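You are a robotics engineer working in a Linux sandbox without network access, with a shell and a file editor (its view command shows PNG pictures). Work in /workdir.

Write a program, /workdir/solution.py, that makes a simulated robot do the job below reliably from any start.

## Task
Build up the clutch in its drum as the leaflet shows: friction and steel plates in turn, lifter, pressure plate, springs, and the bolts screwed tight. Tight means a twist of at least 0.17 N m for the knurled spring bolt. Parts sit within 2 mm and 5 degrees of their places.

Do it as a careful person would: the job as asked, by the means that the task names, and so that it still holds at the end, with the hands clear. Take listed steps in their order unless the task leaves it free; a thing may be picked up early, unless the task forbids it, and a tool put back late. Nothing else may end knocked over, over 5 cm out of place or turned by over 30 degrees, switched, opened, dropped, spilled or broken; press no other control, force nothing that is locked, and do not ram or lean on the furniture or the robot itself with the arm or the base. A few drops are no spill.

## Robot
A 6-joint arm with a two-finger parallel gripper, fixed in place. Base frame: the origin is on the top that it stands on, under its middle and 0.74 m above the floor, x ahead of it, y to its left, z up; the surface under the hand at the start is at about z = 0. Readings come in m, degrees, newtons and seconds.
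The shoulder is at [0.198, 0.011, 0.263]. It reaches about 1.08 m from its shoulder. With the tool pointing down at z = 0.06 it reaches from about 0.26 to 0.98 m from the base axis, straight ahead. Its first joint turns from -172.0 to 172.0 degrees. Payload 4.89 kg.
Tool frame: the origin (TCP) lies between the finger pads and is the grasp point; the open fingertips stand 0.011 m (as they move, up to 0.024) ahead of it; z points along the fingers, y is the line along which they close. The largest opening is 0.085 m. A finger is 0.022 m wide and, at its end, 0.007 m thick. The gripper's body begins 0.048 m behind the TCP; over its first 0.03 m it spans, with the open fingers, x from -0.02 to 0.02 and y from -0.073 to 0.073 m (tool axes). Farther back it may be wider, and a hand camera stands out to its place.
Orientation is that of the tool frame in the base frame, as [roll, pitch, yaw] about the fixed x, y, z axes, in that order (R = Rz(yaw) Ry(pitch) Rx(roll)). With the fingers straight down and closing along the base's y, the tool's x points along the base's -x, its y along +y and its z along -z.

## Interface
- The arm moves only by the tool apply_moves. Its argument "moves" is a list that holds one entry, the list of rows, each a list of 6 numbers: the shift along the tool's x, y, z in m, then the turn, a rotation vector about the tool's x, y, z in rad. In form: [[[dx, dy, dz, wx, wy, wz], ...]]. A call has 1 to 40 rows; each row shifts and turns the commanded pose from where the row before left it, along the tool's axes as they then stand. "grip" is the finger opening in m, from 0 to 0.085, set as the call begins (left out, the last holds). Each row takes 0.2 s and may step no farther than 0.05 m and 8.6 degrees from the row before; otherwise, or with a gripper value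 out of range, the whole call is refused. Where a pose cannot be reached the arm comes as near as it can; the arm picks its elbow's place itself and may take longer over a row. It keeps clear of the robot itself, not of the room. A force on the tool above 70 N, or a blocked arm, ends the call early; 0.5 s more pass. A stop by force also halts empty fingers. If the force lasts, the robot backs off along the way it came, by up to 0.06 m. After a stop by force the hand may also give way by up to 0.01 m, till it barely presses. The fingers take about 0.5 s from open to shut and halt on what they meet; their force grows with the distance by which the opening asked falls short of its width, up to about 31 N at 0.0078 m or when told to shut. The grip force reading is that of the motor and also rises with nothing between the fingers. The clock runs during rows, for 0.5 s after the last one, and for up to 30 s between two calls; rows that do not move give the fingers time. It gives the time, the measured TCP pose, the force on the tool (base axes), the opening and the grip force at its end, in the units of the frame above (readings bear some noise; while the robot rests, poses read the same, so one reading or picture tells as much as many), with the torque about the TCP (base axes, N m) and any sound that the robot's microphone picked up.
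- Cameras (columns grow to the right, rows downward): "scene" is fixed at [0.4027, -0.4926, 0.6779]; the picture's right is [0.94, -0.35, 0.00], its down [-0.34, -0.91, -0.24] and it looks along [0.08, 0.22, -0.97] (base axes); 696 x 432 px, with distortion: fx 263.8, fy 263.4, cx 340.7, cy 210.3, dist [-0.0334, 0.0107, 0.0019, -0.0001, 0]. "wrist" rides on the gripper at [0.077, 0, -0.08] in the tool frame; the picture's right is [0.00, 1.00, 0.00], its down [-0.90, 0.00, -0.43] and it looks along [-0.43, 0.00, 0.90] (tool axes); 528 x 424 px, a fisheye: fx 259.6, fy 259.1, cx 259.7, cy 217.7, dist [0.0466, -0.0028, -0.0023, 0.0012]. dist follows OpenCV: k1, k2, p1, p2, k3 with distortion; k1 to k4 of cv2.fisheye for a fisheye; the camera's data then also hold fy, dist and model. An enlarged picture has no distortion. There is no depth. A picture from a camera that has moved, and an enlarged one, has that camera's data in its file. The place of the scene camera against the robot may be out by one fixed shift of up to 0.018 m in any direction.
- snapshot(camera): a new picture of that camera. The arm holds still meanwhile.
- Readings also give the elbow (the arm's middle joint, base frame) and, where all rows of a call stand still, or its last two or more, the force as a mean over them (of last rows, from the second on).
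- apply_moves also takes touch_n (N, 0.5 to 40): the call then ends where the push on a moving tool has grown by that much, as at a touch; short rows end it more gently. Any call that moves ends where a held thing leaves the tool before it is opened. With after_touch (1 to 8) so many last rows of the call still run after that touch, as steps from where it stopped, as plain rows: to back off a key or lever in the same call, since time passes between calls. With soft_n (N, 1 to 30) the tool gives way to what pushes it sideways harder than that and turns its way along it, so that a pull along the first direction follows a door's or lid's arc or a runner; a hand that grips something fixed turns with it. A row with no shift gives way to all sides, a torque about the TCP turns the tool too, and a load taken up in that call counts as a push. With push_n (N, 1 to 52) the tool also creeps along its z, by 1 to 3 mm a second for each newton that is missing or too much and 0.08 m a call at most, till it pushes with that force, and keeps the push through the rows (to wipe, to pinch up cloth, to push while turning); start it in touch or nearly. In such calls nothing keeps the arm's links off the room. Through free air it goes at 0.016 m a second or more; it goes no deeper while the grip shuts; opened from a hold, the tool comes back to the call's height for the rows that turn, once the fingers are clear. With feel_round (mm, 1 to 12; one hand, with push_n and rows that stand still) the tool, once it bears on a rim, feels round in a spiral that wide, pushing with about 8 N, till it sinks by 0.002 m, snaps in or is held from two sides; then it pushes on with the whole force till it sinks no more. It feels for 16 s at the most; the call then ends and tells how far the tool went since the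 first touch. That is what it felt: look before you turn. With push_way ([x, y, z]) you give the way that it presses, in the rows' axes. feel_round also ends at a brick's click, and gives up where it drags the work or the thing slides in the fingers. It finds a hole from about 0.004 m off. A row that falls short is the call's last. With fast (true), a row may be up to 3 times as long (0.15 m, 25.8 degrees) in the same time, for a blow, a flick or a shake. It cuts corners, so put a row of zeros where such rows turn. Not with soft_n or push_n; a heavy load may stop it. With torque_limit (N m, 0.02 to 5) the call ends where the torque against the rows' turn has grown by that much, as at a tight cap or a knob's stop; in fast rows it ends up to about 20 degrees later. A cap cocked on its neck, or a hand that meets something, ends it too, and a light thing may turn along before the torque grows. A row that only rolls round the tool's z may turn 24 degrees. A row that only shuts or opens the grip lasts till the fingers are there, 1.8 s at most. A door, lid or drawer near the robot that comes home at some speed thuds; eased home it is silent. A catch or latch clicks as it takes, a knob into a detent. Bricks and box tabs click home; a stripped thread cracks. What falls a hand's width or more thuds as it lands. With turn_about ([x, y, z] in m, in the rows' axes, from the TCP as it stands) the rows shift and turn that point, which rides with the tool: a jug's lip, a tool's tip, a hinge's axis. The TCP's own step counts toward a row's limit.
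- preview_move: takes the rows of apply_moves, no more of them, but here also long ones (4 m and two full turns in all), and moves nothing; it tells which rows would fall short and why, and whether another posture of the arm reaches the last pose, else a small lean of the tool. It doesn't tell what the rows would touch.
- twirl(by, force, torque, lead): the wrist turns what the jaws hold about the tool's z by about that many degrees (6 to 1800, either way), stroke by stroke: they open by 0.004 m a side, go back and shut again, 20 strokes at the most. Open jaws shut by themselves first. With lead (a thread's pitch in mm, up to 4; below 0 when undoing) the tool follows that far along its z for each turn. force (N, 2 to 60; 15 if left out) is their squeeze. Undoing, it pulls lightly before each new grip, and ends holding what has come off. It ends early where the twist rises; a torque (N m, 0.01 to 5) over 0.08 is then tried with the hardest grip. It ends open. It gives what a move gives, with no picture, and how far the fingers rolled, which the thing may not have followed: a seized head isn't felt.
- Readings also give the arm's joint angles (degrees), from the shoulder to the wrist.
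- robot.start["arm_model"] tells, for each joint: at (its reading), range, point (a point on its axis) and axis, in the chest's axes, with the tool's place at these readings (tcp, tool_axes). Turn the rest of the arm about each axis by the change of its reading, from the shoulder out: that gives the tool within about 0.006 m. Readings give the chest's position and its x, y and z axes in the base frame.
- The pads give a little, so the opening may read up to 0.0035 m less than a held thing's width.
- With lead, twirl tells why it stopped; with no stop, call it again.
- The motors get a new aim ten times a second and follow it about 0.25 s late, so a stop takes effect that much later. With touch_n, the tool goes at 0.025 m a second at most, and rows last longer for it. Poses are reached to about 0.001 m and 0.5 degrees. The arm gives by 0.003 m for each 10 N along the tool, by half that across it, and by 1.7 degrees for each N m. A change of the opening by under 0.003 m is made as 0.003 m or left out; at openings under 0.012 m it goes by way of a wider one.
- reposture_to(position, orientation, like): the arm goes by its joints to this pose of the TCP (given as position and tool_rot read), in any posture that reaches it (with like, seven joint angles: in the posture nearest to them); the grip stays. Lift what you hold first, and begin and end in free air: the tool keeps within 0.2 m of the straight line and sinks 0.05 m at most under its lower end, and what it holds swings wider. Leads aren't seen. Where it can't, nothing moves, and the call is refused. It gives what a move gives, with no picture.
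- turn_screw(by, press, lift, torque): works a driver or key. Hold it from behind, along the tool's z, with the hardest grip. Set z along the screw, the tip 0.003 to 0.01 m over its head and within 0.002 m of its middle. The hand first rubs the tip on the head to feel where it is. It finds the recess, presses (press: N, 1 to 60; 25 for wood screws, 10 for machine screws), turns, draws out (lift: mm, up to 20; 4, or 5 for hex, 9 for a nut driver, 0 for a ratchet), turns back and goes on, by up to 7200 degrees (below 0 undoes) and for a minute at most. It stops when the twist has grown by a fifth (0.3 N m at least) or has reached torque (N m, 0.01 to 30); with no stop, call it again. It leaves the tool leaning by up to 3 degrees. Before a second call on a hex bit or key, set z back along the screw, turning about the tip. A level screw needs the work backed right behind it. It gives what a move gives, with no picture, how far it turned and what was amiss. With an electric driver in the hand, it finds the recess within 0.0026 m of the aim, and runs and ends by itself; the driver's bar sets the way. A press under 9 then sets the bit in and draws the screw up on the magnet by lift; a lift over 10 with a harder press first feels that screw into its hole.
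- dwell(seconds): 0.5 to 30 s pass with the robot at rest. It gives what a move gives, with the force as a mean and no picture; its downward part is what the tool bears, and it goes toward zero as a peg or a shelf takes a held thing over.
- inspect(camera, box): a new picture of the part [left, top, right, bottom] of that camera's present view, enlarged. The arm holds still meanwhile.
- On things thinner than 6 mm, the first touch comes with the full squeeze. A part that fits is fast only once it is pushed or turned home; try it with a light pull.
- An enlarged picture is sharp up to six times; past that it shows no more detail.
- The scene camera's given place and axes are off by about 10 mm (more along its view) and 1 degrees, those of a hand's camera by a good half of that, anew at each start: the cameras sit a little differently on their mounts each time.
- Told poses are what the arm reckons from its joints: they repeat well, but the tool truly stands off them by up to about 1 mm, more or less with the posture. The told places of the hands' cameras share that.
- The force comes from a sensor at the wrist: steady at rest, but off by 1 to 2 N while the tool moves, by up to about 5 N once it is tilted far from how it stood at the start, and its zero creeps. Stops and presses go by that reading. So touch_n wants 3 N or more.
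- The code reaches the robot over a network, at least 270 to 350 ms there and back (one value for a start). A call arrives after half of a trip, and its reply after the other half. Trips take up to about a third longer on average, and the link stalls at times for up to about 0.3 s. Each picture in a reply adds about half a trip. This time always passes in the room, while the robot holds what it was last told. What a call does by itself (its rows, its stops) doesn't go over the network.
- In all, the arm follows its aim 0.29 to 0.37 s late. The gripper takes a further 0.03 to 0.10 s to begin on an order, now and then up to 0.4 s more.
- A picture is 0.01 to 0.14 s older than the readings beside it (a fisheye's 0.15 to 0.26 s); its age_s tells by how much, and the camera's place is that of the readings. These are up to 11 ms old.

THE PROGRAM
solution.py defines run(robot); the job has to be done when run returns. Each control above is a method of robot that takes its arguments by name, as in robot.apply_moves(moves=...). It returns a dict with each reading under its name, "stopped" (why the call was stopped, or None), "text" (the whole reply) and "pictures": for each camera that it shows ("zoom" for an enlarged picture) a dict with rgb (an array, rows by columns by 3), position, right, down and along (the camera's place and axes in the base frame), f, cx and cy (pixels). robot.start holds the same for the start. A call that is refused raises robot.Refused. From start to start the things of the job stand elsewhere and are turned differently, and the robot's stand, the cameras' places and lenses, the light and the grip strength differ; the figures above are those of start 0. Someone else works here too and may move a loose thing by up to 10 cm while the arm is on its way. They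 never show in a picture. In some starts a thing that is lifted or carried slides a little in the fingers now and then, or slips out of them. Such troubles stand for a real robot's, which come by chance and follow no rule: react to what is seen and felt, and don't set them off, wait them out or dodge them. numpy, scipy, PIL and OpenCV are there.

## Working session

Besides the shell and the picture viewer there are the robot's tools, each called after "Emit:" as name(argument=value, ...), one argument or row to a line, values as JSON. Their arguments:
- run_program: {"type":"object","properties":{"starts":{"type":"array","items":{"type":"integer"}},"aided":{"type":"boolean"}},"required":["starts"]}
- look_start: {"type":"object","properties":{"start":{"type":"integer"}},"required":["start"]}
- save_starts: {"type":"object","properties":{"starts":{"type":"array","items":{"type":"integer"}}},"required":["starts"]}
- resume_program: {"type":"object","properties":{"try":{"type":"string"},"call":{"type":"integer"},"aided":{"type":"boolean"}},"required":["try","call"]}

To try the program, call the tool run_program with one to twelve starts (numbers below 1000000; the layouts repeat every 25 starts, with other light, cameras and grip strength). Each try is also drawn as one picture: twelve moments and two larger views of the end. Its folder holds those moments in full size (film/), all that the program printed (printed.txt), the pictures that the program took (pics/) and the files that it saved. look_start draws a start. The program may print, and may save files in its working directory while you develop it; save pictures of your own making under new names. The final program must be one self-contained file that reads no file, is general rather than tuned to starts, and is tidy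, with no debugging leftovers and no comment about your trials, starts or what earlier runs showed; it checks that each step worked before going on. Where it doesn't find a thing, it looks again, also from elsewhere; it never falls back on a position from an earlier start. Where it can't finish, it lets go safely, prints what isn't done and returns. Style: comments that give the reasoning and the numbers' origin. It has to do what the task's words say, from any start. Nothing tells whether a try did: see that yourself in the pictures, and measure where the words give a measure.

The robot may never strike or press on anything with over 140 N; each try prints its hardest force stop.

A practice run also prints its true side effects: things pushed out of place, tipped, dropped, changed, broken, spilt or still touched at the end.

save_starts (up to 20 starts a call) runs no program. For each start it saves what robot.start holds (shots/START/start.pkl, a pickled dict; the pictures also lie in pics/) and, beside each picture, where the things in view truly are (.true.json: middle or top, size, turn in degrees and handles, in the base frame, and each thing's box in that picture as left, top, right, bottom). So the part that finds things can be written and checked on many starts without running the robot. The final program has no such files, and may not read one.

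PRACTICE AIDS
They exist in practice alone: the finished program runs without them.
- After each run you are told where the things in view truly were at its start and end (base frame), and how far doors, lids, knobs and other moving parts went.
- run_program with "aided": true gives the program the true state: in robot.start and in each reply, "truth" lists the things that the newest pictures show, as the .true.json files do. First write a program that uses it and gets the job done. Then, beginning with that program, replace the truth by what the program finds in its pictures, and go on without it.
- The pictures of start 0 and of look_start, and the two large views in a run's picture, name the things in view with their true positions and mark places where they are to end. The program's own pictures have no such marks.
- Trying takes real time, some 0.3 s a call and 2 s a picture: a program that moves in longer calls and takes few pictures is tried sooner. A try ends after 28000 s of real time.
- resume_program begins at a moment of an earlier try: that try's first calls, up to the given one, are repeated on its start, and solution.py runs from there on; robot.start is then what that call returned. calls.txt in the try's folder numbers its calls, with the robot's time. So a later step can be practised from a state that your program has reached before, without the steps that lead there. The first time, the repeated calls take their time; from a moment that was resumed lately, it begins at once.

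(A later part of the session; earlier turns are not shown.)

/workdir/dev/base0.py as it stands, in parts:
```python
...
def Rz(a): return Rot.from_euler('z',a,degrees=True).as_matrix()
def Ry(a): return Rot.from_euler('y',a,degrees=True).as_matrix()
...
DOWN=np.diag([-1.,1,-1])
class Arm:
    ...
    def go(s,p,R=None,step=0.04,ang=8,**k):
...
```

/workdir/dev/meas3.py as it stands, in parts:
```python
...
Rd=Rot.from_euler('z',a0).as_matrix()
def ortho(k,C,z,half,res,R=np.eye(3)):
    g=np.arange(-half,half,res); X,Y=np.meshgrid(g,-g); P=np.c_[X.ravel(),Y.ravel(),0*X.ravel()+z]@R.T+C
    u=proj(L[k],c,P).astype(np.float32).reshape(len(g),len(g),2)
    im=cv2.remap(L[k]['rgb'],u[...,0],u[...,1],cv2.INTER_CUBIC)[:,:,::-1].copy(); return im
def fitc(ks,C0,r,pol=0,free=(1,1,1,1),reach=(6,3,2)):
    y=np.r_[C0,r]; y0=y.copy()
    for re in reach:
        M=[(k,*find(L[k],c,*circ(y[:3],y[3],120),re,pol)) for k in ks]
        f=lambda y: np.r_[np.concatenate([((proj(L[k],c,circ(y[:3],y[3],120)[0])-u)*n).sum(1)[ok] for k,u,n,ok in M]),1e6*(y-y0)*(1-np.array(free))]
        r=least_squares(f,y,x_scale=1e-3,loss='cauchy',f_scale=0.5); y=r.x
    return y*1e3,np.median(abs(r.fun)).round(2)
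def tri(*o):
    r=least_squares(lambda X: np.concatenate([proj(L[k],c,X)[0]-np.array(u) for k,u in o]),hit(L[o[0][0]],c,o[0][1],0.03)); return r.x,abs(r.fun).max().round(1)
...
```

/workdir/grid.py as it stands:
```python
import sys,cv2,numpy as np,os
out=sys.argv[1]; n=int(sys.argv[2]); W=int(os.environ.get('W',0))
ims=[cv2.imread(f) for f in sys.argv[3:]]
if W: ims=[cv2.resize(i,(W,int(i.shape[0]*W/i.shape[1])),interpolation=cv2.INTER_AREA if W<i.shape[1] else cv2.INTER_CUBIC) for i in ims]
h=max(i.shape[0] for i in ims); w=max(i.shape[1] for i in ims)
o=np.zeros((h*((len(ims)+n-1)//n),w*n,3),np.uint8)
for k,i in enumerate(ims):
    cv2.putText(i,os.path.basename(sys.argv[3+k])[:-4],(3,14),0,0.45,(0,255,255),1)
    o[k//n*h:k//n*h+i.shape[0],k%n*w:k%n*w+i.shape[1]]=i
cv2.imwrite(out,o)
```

View /workdir/pics/g.png

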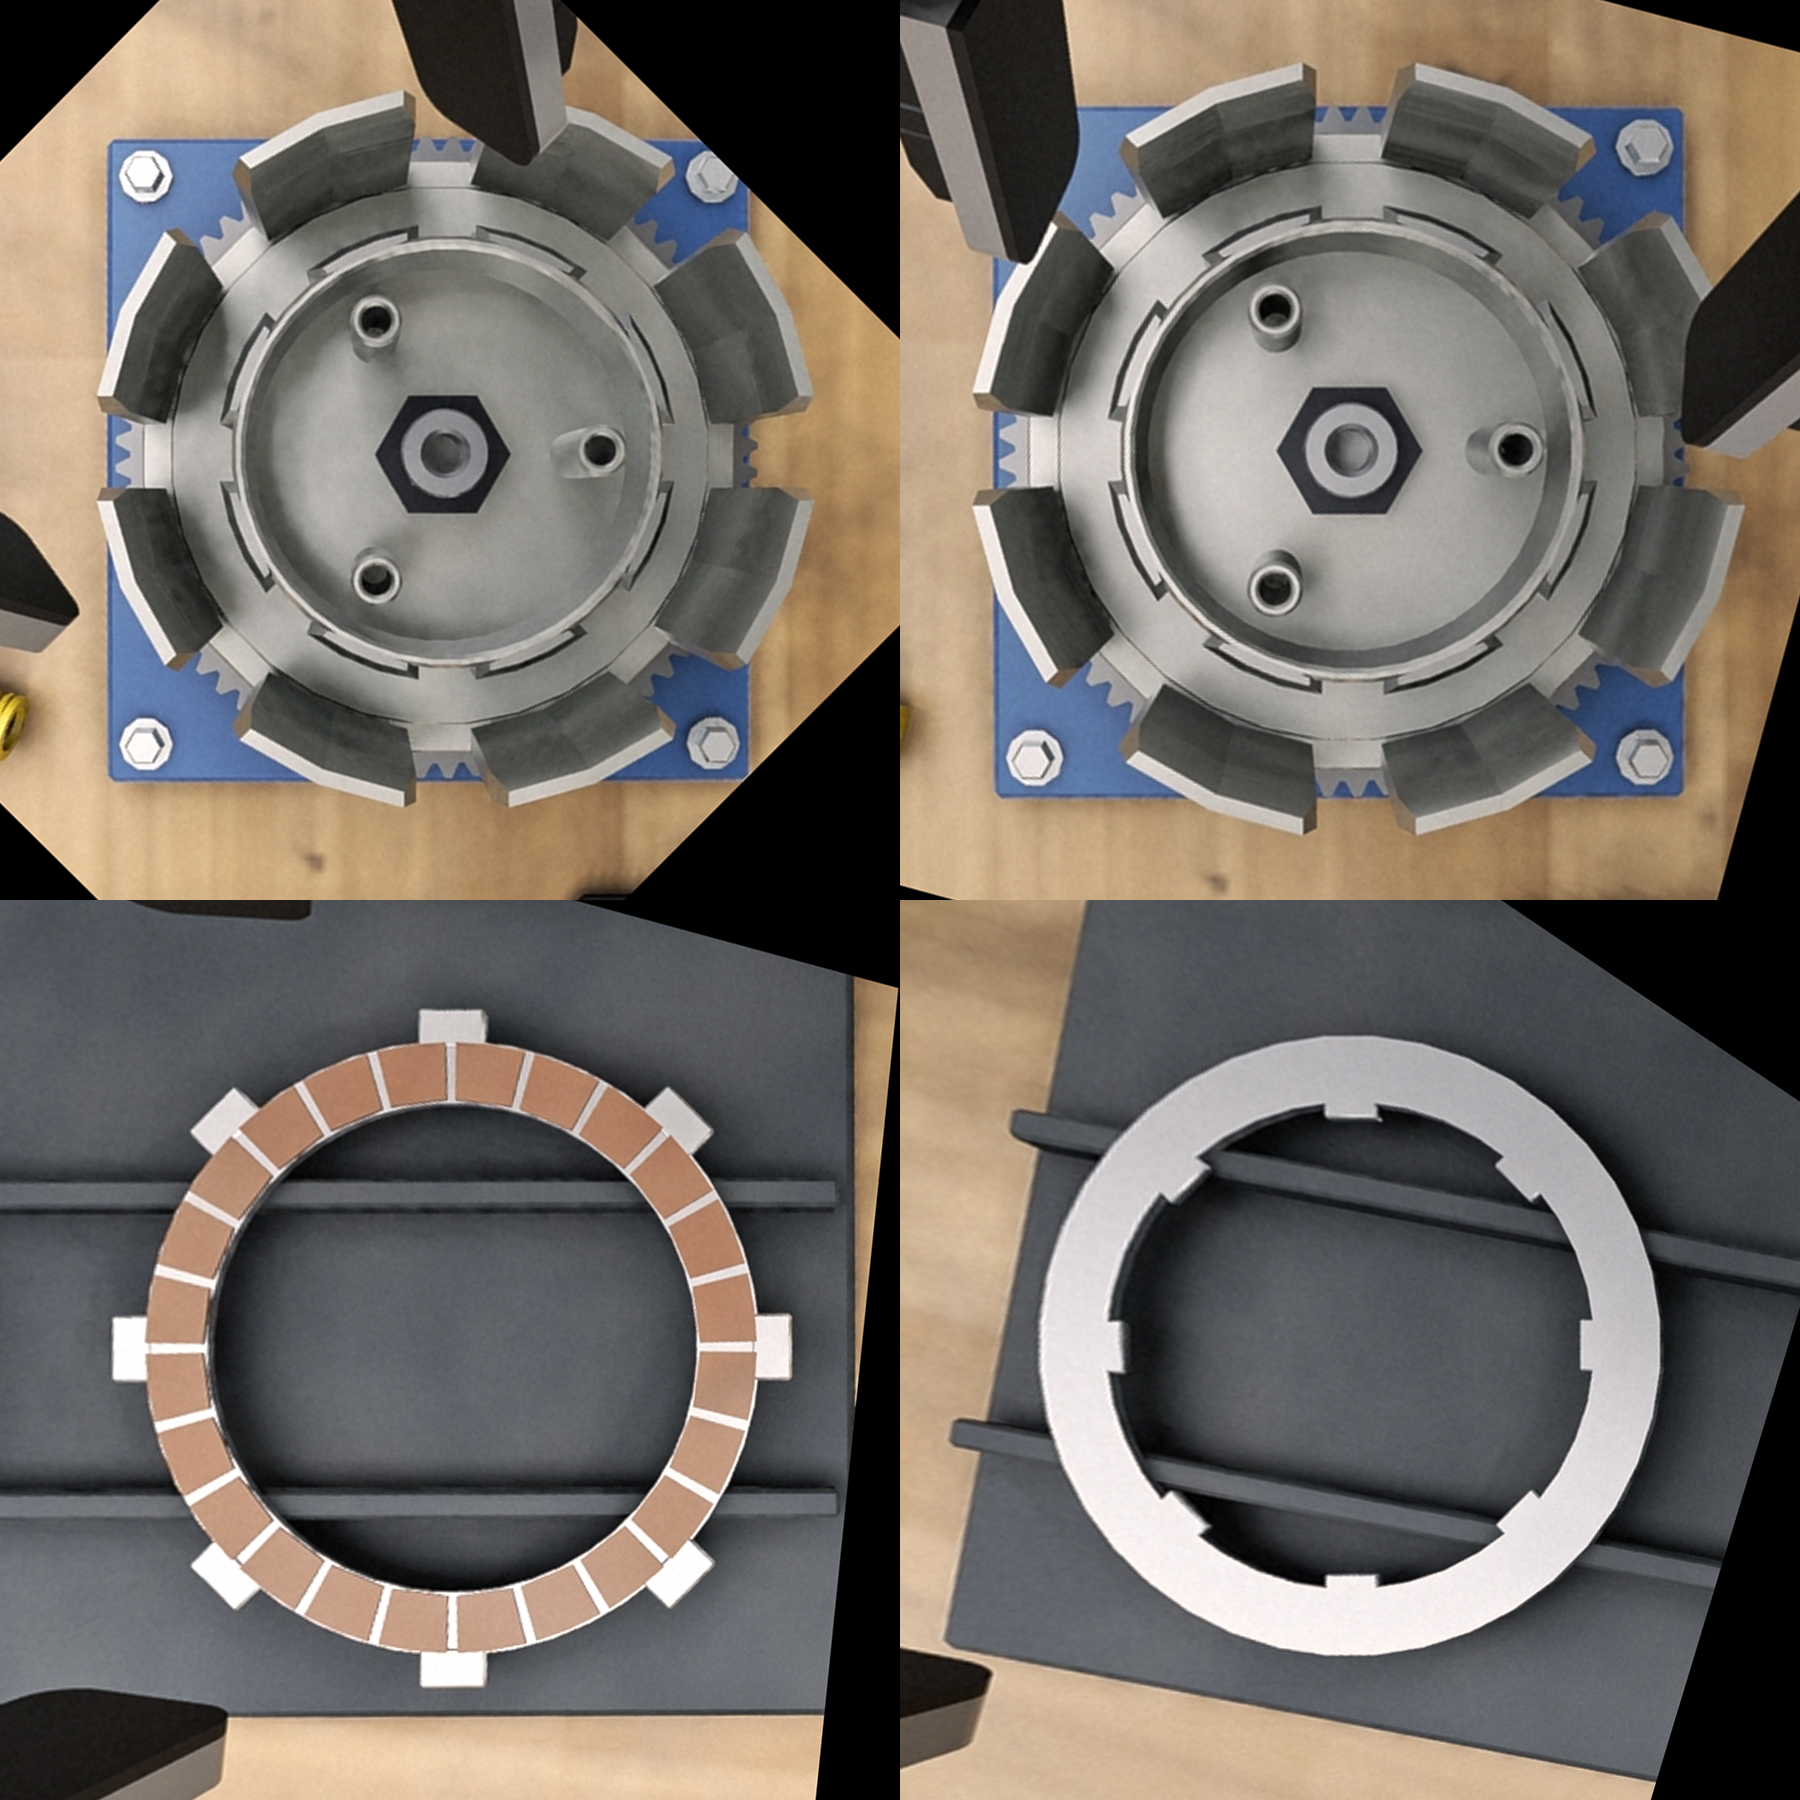

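View /workdir/pics/g2.png

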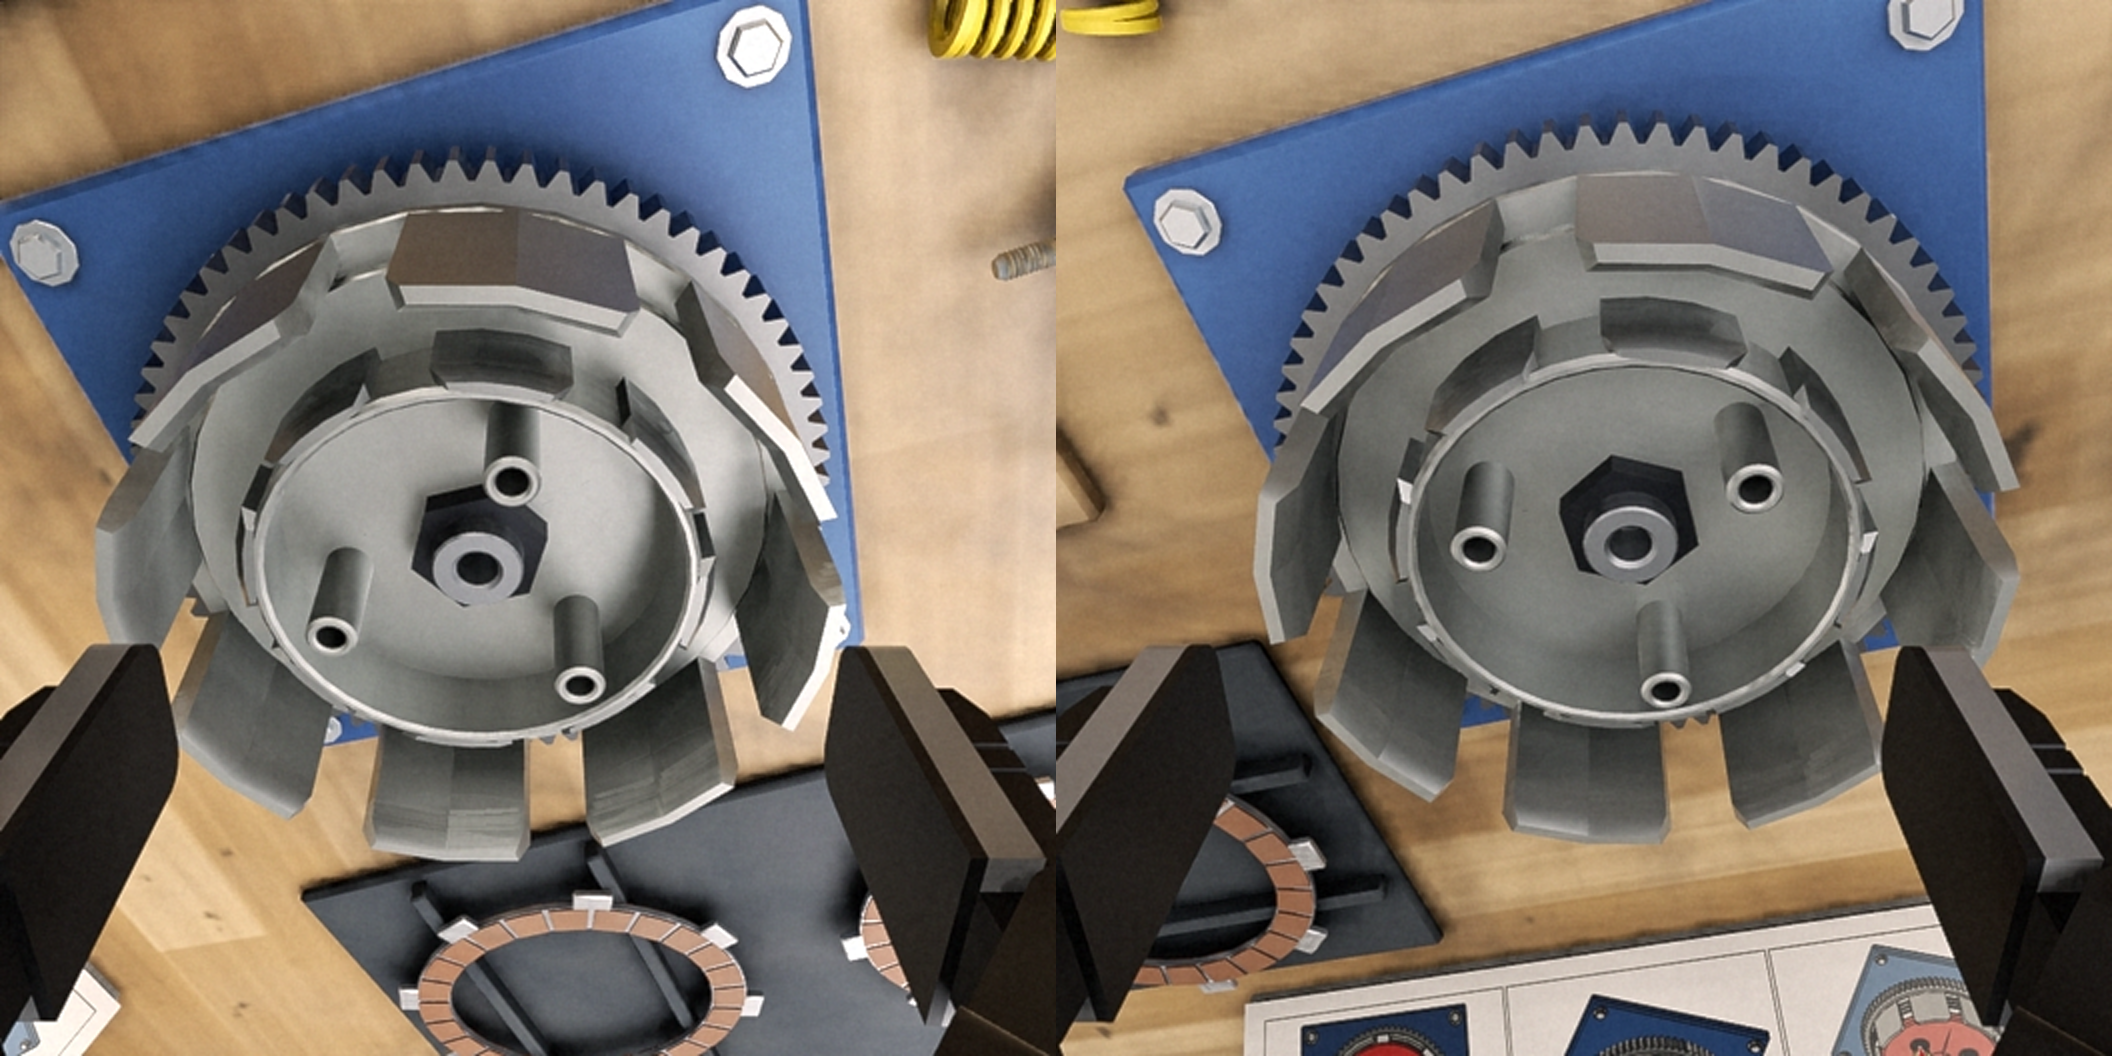

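View /workdir/pics/g3.png

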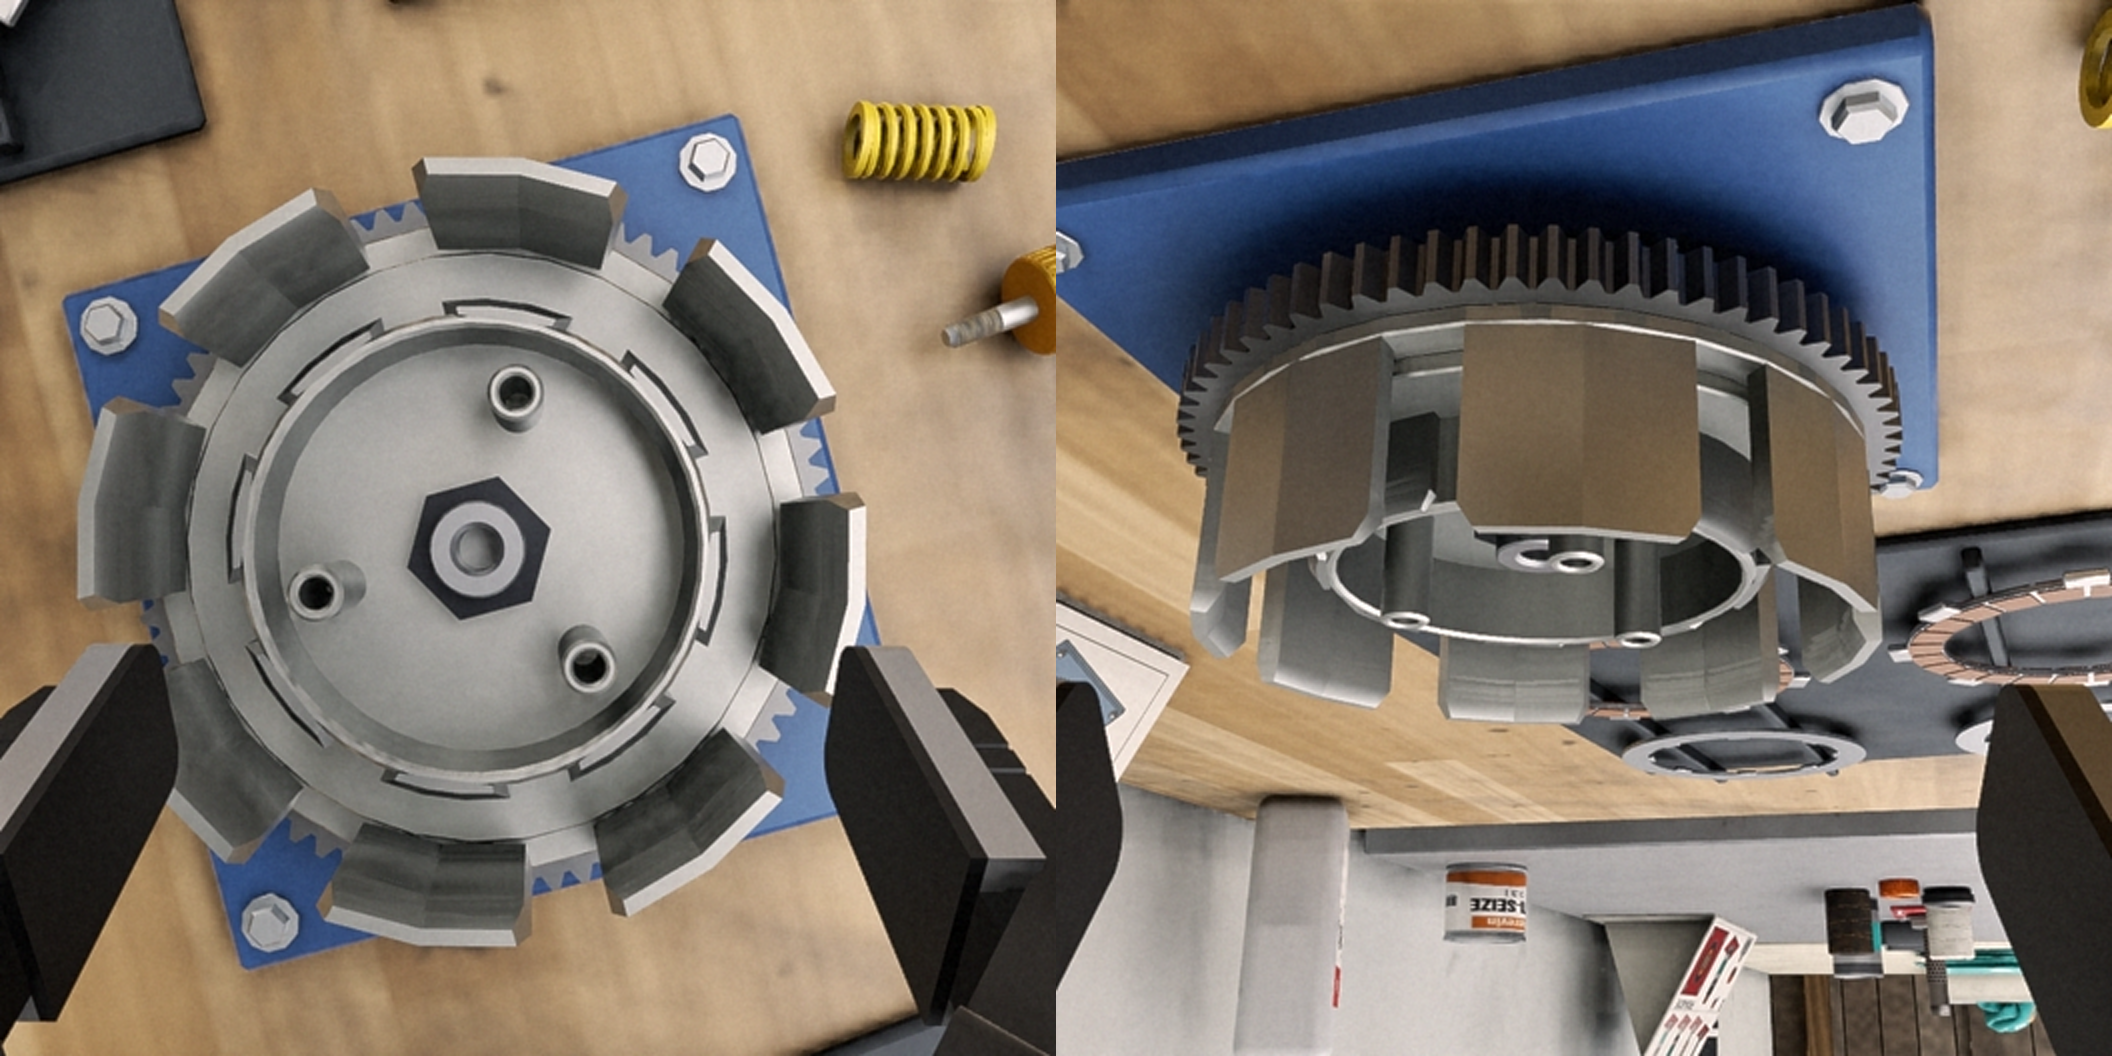

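```bash
cd /workdir/dev; cat > meas4.py <<'E'
from meas3 import *
def T(name,*o):
    X,e=tri(*[(k,(np.array([u[0]%1056,u[1]])-0.5)/2) for k,u in o]); q=Rd.T@(X-C)*1e3
    a=np.degrees(np.arctan2(q[1],q[0])); b=np.radians(a-45*round(a/45)); r=np.hypot(*q[:2])
    print(name,q,'r %.1f a %.1f  slotframe %.1f %.1f'%(r,a%45,r*np.cos(b),r*np.sin(b)),e)
T('top mid out',(10,(518,288)),(8,(522,158)),(14,(1588,526)))
T('top corner out',(10,(402,285)),(8,(424,158)),(14,(1474,528)))
T('top mid in',(10,(517,305)),(8,(520,175)))
T('top corner in',(10,(403,305)),(8,(427,175)))
T('chamfer low out',(10,(387,277)),(8,(413,170)),(14,(1457,504)))
T('bottom mid out',(10,(518,211)),(14,(1585,322)))
T('far in mid chamfer',(10,(444,838)),(8,(425,917)))
T('spline bottom',(10,(435,333)),(8,(443,306)))
T('spline top',(10,(435,370)),(8,(443,300)))
T('base corner',(8,(736,116)),(14,(1925,40)))
T('base bolt',(8,(710,157)),(14,(1862,122)),(10,(757,48)))
T('hex',(8,(551,527)),(10,(548,527)))
T('gear tip',(10,(489,160)),(8,(412,204)))
for n,z,r,pol,ks in (('hub rim in',0.055,0.0405,1,[4,6,8,10,12,11,13]),('flange',0.036,0.062,0,[4,6,8,10,12]),('shaft in',0.0507,0.005,1,[5,11,13]),('floor',0.036,0.04,-1,[8,9,10,11])):
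    y,e=fitc(ks,C+[0,0,z],r,pol,(0,0,1,1)); print(n,y,e)
P=C+Rd@[0.03,0,0.0627]
print('post out',fitc([5,11,13],P,0.0048,-1))
# stand
def Z(name,*o):
    X,e=tri(*[(k,np.array(u)%483*528/483) for k,u in o]); q=Rot.from_euler('z',135,degrees=True).apply(X-[0.385,0.103,0])*1e3; print(name,q,e); return X
for a,b in (((155,570),(561,668)),((228,645),(677,692)),((302,717),(782,712))): X=Z('socket',(20,a),(21,b))
print(fitc([20,21,22],X,0.0075,0),fitc([20,21,22],X,0.004,1))
for a,b in (((132,675),(616,732)),((202,744),(709,748)),((272,813),(794,763))): X=Z('peg',(20,a),(21,b))
for a,b in (((158,525),(515,594)),((50,634),(527,724))): Z('corner',(20,a),(21,b))
Z('lifter top',(23,(1669,660)),(24,(210,1221)))
X,e=tri((23,np.array((1669,660))%483*528/483),(24,np.array((210,1221))%483*528/483)); print(X)
for z,r in ((0.0275,0.0047),(0.0265,0.0055),(0.0145,0.0098),(0.014,0.0103)): print(fitc([23,24],np.r_[X[:2],z],r,0,reach=(4,2)))
for a,b,d in (((632,1172),(1115,1179),None),((767,1119),(1256,1143),None)):
    X,e=tri((25,np.array(a)%483*528/483),(26,np.array(b)%483*528/483)); print('cup',X*1e3-[354.08,-139.48,0],e)
print('pp out',fitc([25,26,28],[0.35408,-0.13948,0.013],0.0615,0))
print('cup rim',fitc([25,26,27,28],X,0.01,0))
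ims=[ortho(18,[0.403,0.286,0],0.012,0.025,0.0001,Rot.from_euler('z',63,degrees=True).as_matrix()),ortho(19,[0.312,0.203,0],0.008,0.025,0.0001,Rot.from_euler('z',111,degrees=True).as_matrix())]
o,R,f=cam(L[24],c); ims.append(ortho(24,[0.3797,0.0015,0.0],0,0.025+0.0,0.0001,np.c_[R[:,0],-R[:,1],R[:,2]]))
ims.append(ortho(25,[0.35408,-0.13948,0],0.015,0.0625,0.00025,Rot.from_euler('z',-159,degrees=True).as_matrix()))
cv2.imwrite('../pics/g.png',np.hstack(ims))
E
python3 meas4.py
```

```text
top mid out [-26.76 -63.42  71.61] r 68.8 a 22.1  slotframe 63.8 25.9 2.2
top corner out [-10.28 -68.12  71.88] r 68.9 a 36.4  slotframe 68.1 -10.3 0.9
top mid in [-25.45 -60.9   71.41] r 66.0 a 22.3  slotframe 61.1 25.1 0.5
top corner in [ -9.47 -65.24  71.4 ] r 65.9 a 36.7  slotframe 65.2 -9.5 0.7
chamfer low out [ -7.56 -68.41  67.66] r 68.8 a 38.7  slotframe 68.4 -7.6 1.0
bottom mid out [-26.51 -63.62  35.39] r 68.9 a 22.4  slotframe 63.7 26.2 1.1
far in mid chamfer [25.31 60.67 67.76] r 65.7 a 22.4  slotframe 60.8 25.0 1.3
spline bottom [ -6.07 -49.09  43.95] r 49.5 a 38.0  slotframe 49.1 -6.1 1.2
spline top [ -6.62 -47.31  55.89] r 47.8 a 37.0  slotframe 47.3 -6.6 1.0
base corner [-84.03 -83.74   7.92] r 118.6 a 44.9  slotframe 118.6 -0.2 0.4
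base bolt [-74.01 -74.22  13.12] r 104.8 a 0.1  slotframe 104.8 0.2 0.4
hex [-15.11  -0.27  41.64] r 15.1 a 1.0  slotframe 15.1 0.3 0.1
gear tip [-15.32 -73.41  27.58] r 75.0 a 33.2  slotframe 73.4 -15.3 26.1
hub rim in [607.89 239.95  56.18  42.39] 0.47
flange [607.89 239.95  39.41  60.78] 0.27
shaft in [607.89 239.95  51.59   5.34] 0.28
floor [607.89 239.95  37.16  39.04] 0.8
post out (array([629.16, 218.67,  62.41,   5.04]), np.float64(0.39))
socket [ 90.28 -24.82  27.8 ] 0.1
socket [ 29.74 -24.    27.38] 0.3
socket [-30.34 -24.8   27.44] 0.2
(array([390.2 , 142.61,  27.3 ,   7.2 ]), np.float64(0.52)) (array([389.21, 141.41,  27.72,   4.56]), np.float64(0.26))
peg [60.25 29.12 15.91] 0.6
peg [-0.09 28.61 16.05] 0.0
peg [-59.97  28.14  16.33] 0.0
corner [117.59 -48.57   7.09] 0.0
corner [118.85  48.77   4.97] 0.9
lifter top [75.12 67.28 26.64] 1.8
[0.38 0.   0.03]
(array([379.72,   2.3 ,  26.93,   5.  ]), np.float64(0.21))
(array([379.2 ,   2.42,  26.4 ,   5.49]), np.float64(0.4))
(array([379.44,   2.25,  14.8 ,  10.18]), np.float64(0.62))
(array([379.73,   2.32,  14.18,  10.47]), np.float64(0.19))
cup [-29.51   4.82  17.38] 0.7
cup [18.85 23.83 16.89] 0.6
pp out (array([ 354.2 , -139.47,   15.93,   61.38]), np.float64(0.26))
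cup rim (array([ 373.17, -115.83,   16.5 ,    9.96]), np.float64(0.4))
```

View /workdir/pics/g.png

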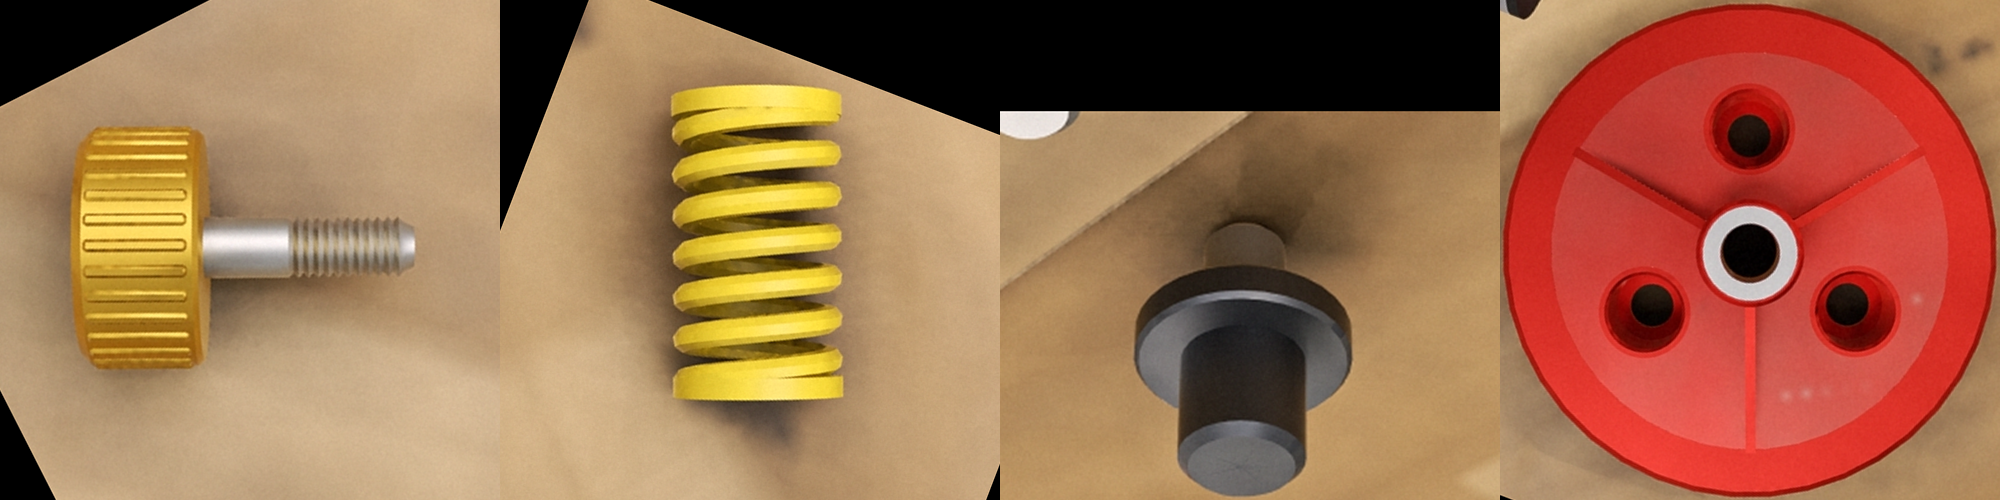

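```bash
cd /workdir; cat >> dev/base0.py <<'E'
def tip(g): return 0.011-0.044+np.sqrt(0.0575**2-(g/2-0.0055)**2)
def rep(t,r): print(t,r['t'],r['position'],r['tool_rot'],'F',r['contact_force'],'T',r['ft_torque'],'gap',r['finger_gap'],r['finger_force'],r['stopped'],{k:v for k,v in r.items() if k not in ('stopped', 'text', 't', 'position', 'tool_rot', 'contact_force', 'ft_torque', 'finger_gap', 'finger_force', 'joint angles', 'elbow', "joints allow a turn about the tool's z of", 'chest position', 'chest axes', 'truth', 'pictures')} or '')
def grip(a,g,n=1):
    a.r=a.rb.apply_moves(moves=[[[0.]*6]*n],grip=g); rep('grip',a.r)
L=[]
def shot(a,tag,h=150,c=(260,218)):
    r=a.rb.inspect(camera='wrist',box=[c[0]-h,c[1]-h,c[0]+h,c[1]+h]); p=r['pictures']['zoom']; p['tag']=tag; p['truth']=r.get('truth'); p['read']={k:v for k,v in a.r.items() if k not in('pictures','truth')}; L.append(p); pickle.dump(L,open('L.pkl','wb'))
    for t in r.get('truth') or []:
        if np.hypot(*(np.array(t['centre'][:2])-a.p[:2]))<0.08 and 'mat' not in t['name']: print('   ',t['name'],t['centre'],t['yaw'],t['tilt'])
E
cat dev/base0.py - > solution.py <<'E'
def run(robot):
    a=Arm(robot)
    D=np.array([0.60789,0.23995,0]); Z=np.array([0,0,1.])
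    for g in (0.085,0.07,0.03):
        a.go([0.45,0.42,0.035],DOWN,grip=g); shot(a,'fing',170)
        rep('touch',a.go([0.45,0.42,0.0],step=0.001,touch_n=3)); print(tip(g))
        print(a.r['text'])
    P=np.array([0.66515,0.4874,0])
    a.go(a.p+Z*0.05)
    a.go(P+Z*0.07,Rz(-39)@DOWN,grip=0.072); shot(a,'above')
    rep('down',a.go(P+Z*0.024,step=0.01))
    grip(a,0.085,3)
    rep('up',a.go(P+Z*0.11,step=0.01)); shot(a,'held')
    rep('over',a.go(D+Z*0.11,Rz(-45)@DOWN,step=0.02)); shot(a,'held')
    rep('in',a.go(D+Z*0.072,step=0.002,touch_n=3)); shot(a,'in')
    grip(a,0.075,3); shot(a,'rel')
    a.go(D+Z*0.12);shot(a,'after')
    # steel plate, tilted
    P=np.array([0.7729,0.6206,0]); R=Rz(62-45+22.5*0)@Ry(-10)@DOWN
    R=Rz(62)@Ry(-10)@DOWN
    rep('above',a.go(P+Z*0.07-R[:,2]*0.01,R,grip=0.068)); shot(a,'above')
    rep('down',a.go(P+Z*0.0145-R[:,2]*0.0115,step=0.003,touch_n=3)); shot(a,'down')
    grip(a,0.085,3)
    rep('up',a.go(P+Z*0.11,step=0.01)); shot(a,'held')
    a.go(D+Z*0.15); shot(a,'held')
E
```

```text
(no output)
```

Emit:
run_program(
  starts=[9],
  aided=true,
)

```text
start 9: the program ran to its end; ended at 66 s after 33 calls; force stops 0; side effects: none; picture: runs/006_start9/film.png
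truly, at the start (base frame, m): friction plate middle [0.665, 0.488, 0.016], turned -129.0 degrees; steel plate middle [0.772, 0.621, 0.015], turned -118.0 degrees; friction plate middle [0.796, 0.383, 0.016], turned -107.0 degrees; steel plate middle [0.903, 0.516, 0.015], turned -96.0 degrees; friction plate middle [0.551, 0.015, 0.016], turned -91.0 degrees; clutch lifter middle [0.38, 0.002, 0.014], turned 118.0 degrees; pressure plate middle [0.355, -0.139, 0.016], turned -159.0 degrees; clutch spring middle [0.473, 0.281, 0.008], turned -152.0 degrees; clutch spring middle [0.312, 0.203, 0.008], turned 111.0 degrees; clutch spring middle [0.238, 0.174, 0.008], turned -135.0 degrees; knurled spring bolt middle [0.403, 0.286, 0.012], turned 63.0 degrees; knurled spring bolt middle [0.345, 0.257, 0.012], turned 140.0 degrees; knurled spring bolt middle [0.499, 0.321, 0.012], turned -40.0 degrees; small parts stand middle [0.385, 0.103, 0.015], turned -135.0 degrees
truly, at the end (base frame, m): friction plate middle [0.608, 0.241, 0.042], turned -135.0 degrees; steel plate middle [0.772, 0.621, 0.015], turned -118.0 degrees; friction plate middle [0.796, 0.383, 0.016], turned -107.0 degrees; steel plate middle [0.903, 0.516, 0.015], turned -96.0 degrees; friction plate middle [0.551, 0.015, 0.016], turned -91.0 degrees; clutch lifter middle [0.38, 0.002, 0.014], turned 118.0 degrees; pressure plate middle [0.355, -0.139, 0.016], turned -159.0 degrees; clutch spring middle [0.473, 0.281, 0.008], turned -152.0 degrees; clutch spring middle [0.312, 0.203, 0.008], turned 111.0 degrees; clutch spring middle [0.238, 0.174, 0.008], turned -135.0 degrees; knurled spring bolt middle [0.403, 0.286, 0.012], turned 63.0 degrees; knurled spring bolt middle [0.345, 0.257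, 0.012], turned 140.0 degrees; knurled spring bolt middle [0.499, 0.321, 0.012], turned -40.0 degrees; ribbed drip mat middle [0.551, 0.015, 0.007], turned -135.0 degrees; small parts stand middle [0.385, 0.103, 0.015], turned -135.0 degrees; leaflet middle [0.83, 0.019, 0.133], turned -135.0 degrees
 the tool's z of: [140.0, -200.0]
chest position: [0.0, -0.0, 0.263]
chest axes: [[1.0, 0.0, 0.0], [0.0, 1.0, 0.0], [0.0, 0.0, 1.0]]
stopped in row 14: the force on the tool changed by as much as was asked; the commanded pose now lies on the row's line, as far along as the tool got
    friction plate [0.665, 0.488, 0.016] -129.0 0
down 28.2 [0.6647, 0.4882, 0.0263] [-179.8, -0.1, 141.2] F [0.1, 1.4, 3.6] T [-0.23, 0.11, 0.0] gap 0.0728 0.8 None 
grip 29.9 [0.6645, 0.4878, 0.0248] [179.7, -0.1, 141.2] F [-0.1, -0.1, -0.4] T [0.01, -0.01, 0.01] gap 0.0848 0.0 None {'mean force': [0.0, 0.09, 0.01]}
up 32.7 [0.664, 0.488, 0.1107] [179.8, -0.1, 141.2] F [0.3, 0.0, -1.1] T [-0.01, 0.06, 0.0] gap 0.0848 0.1 None 
    friction plate [0.664, 0.488, 0.103] -129.0 0
over 36.9 [0.6073, 0.2393, 0.111] [179.7, 0.0, 135.0] F [0.0, 0.0, -1.0] T [0.0, 0.01, -0.02] gap 0.0848 0.0 None 
    friction plate [0.608, 0.239, 0.103] -135.0 0
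in 42.3 [0.6072, 0.2402, 0.0728] [179.8, 0.0, 135.0] F [0.2, 0.0, -0.8] T [-0.01, 0.03, 0.01] gap 0.0848 0.2 None 
    friction plate [0.608, 0.24, 0.064] -135.0 0
grip 44.6 [0.6071, 0.2402, 0.0727] [179.8, 0.0, 135.0] F [0.3, 0.1, -0.5] T [-0.02, 0.05, 0.01] gap 0.0748 0.0 None {'mean force': [0.21, 0.03, -0.44]}
    friction plate [0.608, 0.241, 0.042] -135.0 0
    friction plate [0.608, 0.241, 0.042] -135.0 0
above 50.8 [0.7712, 0.6193, 0.0818] [-179.9, 10.1, -117.8] F [0.5, 0.0, -0.7] T [0.02, 0.04, 0.0] gap 0.068 0.0 None 
    steel plate [0.772, 0.621, 0.015] -118.0 0
STOP stopped in row 19: the force on the tool changed by as much as was asked; the commanded pose now lies on the row's line, as far along as the tool got
down 56.1 [0.7713, 0.6192, 0.032] [-180.0, 10.2, -117.9] F [0.4, 0.1, 0.6] T [0.01, 0.07, -0.01] gap 0.068 0.5 stopped in row 19: the force on the tool changed by as much as was asked; the commanded pose now lies on the row's line, as far along as the tool got {'stopped in row 19': "the force on the tool changed by as much as was asked; the commanded pose now lies on the row's line, as far along as the tool got"}
    steel plate [0.772, 0.621, 0.015] -118.0 0
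grip 58.4 [0.7713, 0.6192, 0.0321] [-179.9, 10.2, -117.8] F [0.0, 0.0, -0.2] T [0.0, -0.01, 0.0] gap 0.0852 0.0 None {'mean force': [0.16, 0.04, -0.26]}
up 61.0 [0.7728, 0.6207, 0.1107] [-179.9, 10.2, -117.8] F [0.2, -0.1, -0.5] T [0.03, 0.02, -0.01] gap 0.0852 0.0 None 
    steel plate [0.772, 0.621, 0.015] -118.0 0
    friction plate [0.608, 0.241, 0.042] -135.0 0
```

```bash
cd /workdir; d=$(ls -d runs/*|tail -1); cat $d/printed.txt | grep -v "^chest\|^elbow\|^joint"; W=400 python3 grid.py pics/g.png 5 $d/pics/*zoom.png
```

```text
STOP stopped in row 27: the force on the tool changed by as much as was asked; the commanded pose now lies on the row's line, as far along as the tool got
touch 9.2 [0.4504, 0.4204, 0.0106] [-180.0, -0.1, 180.0] F [0.2, 0.0, 0.0] T [0.03, 0.02, 0.01] gap 0.0852 0.4 stopped in row 27: the force on the tool changed by as much as was asked; the commanded pose now lies on the row's line, as far along as the tool got {'stopped in row 27': "the force on the tool changed by as much as was asked; the commanded pose now lies on the row's line, as far along as the tool got"}
0.011014202253363622
t: 9.2
position: [0.4504, 0.4204, 0.0106]
tool_rot: [-180.0, -0.1, 180.0]
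contact_force: [0.2, 0.0, 0.0]
ft_torque: [0.03, 0.02, 0.01]
finger_gap: 0.0852
finger_force: 0.4
stopped in row 27: the force on the tool changed by as much as was asked; the commanded pose now lies on the row's line, as far along as the tool got
STOP stopped in row 22: the force on the tool changed by as much as was asked; the commanded pose now lies on the row's line, as far along as the tool got
touch 16.6 [0.4501, 0.4199, 0.0162] [-180.0, 0.0, 179.9] F [0.2, -0.7, -0.3] T [0.07, 0.05, 0.0] gap 0.0704 0.6 stopped in row 22: the force on the tool changed by as much as was asked; the commanded pose now lies on the row's line, as far along as the tool got {'stopped in row 22': "the force on the tool changed by as much as was asked; the commanded pose now lies on the row's line, as far along as the tool got"}
0.01635585071701226
t: 16.6
position: [0.4501, 0.4199, 0.0162]
tool_rot: [-180.0, 0.0, 179.9]
contact_force: [0.2, -0.7, -0.3]
ft_torque: [0.07, 0.05, 0.0]
finger_gap: 0.0704
finger_force: 0.6
stopped in row 22: the force on the tool changed by as much as was asked; the commanded pose now lies on the row's line, as far along as the tool got
STOP stopped in row 14: the force on the tool changed by as much as was asked; the commanded pose now lies on the row's line, as far along as the tool got
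touch 22.1 [0.4501, 0.4195, 0.0231] [-180.0, 0.0, 180.0] F [-0.2, 0.1, -0.2] T [-0.02, -0.03, 0.02] gap 0.0304 0.0 stopped in row 14: the force on the tool changed by as much as was asked; the commanded pose now lies on the row's line, as far along as the tool got {'stopped in row 14': "the force on the tool changed by as much as was asked; the commanded pose now lies on the row's line, as far along as the tool got"}
0.0237097875150313
t: 22.1
position: [0.4501, 0.4195, 0.0231]
tool_rot: [-180.0, 0.0, 180.0]
contact_force: [-0.2, 0.1, -0.2]
ft_torque: [-0.02, -0.03, 0.02]
finger_gap: 0.0304
finger_force: 0.0
stopped in row 14: the force on the tool changed by as much as was asked; the commanded pose now lies on the row's line, as far along as the tool got
    friction plate [0.665, 0.488, 0.016] -129.0 0
down 28.2 [0.6647, 0.4882, 0.0263] [-179.8, -0.1, 141.2] F [0.1, 1.4, 3.6] T [-0.23, 0.11, 0.0] gap 0.0728 0.8 None 
grip 29.9 [0.6645, 0.4878, 0.0248] [179.7, -0.1, 141.2] F [-0.1, -0.1, -0.4] T [0.01, -0.01, 0.01] gap 0.0848 0.0 None {'mean force': [0.0, 0.09, 0.01]}
up 32.7 [0.664, 0.488, 0.1107] [179.8, -0.1, 141.2] F [0.3, 0.0, -1.1] T [-0.01, 0.06, 0.0] gap 0.0848 0.1 None 
    friction plate [0.664, 0.488, 0.103] -129.0 0
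over 36.9 [0.6073, 0.2393, 0.111] [179.7, 0.0, 135.0] F [0.0, 0.0, -1.0] T [0.0, 0.01, -0.02] gap 0.0848 0.0 None 
    friction plate [0.608, 0.239, 0.103] -135.0 0
in 42.3 [0.6072, 0.2402, 0.0728] [179.8, 0.0, 135.0] F [0.2, 0.0, -0.8] T [-0.01, 0.03, 0.01] gap 0.0848 0.2 None 
    friction plate [0.608, 0.24, 0.064] -135.0 0
grip 44.6 [0.6071, 0.2402, 0.0727] [179.8, 0.0, 135.0] F [0.3, 0.1, -0.5] T [-0.02, 0.05, 0.01] gap 0.0748 0.0 None {'mean force': [0.21, 0.03, -0.44]}
    friction plate [0.608, 0.241, 0.042] -135.0 0
    friction plate [0.608, 0.241, 0.042] -135.0 0
above 50.8 [0.7712, 0.6193, 0.0818] [-179.9, 10.1, -117.8] F [0.5, 0.0, -0.7] T [0.02, 0.04, 0.0] gap 0.068 0.0 None 
    steel plate [0.772, 0.621, 0.015] -118.0 0
STOP stopped in row 19: the force on the tool changed by as much as was asked; the commanded pose now lies on the row's line, as far along as the tool got
down 56.1 [0.7713, 0.6192, 0.032] [-180.0, 10.2, -117.9] F [0.4, 0.1, 0.6] T [0.01, 0.07, -0.01] gap 0.068 0.5 stopped in row 19: the force on the tool changed by as much as was asked; the commanded pose now lies on the row's line, as far along as the tool got {'stopped in row 19': "the force on the tool changed by as much as was asked; the commanded pose now lies on the row's line, as far along as the tool got"}
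    steel plate [0.772, 0.621, 0.015] -118.0 0
grip 58.4 [0.7713, 0.6192, 0.0321] [-179.9, 10.2, -117.8] F [0.0, 0.0, -0.2] T [0.0, -0.01, 0.0] gap 0.0852 0.0 None {'mean force': [0.16, 0.04, -0.26]}
up 61.0 [0.7728, 0.6207, 0.1107] [-179.9, 10.2, -117.8] F [0.2, -0.1, -0.5] T [0.03, 0.02, -0.01] gap 0.0852 0.0 None 
    steel plate [0.772, 0.621, 0.015] -118.0 0
    friction plate [0.608, 0.241, 0.042] -135.0 0
```

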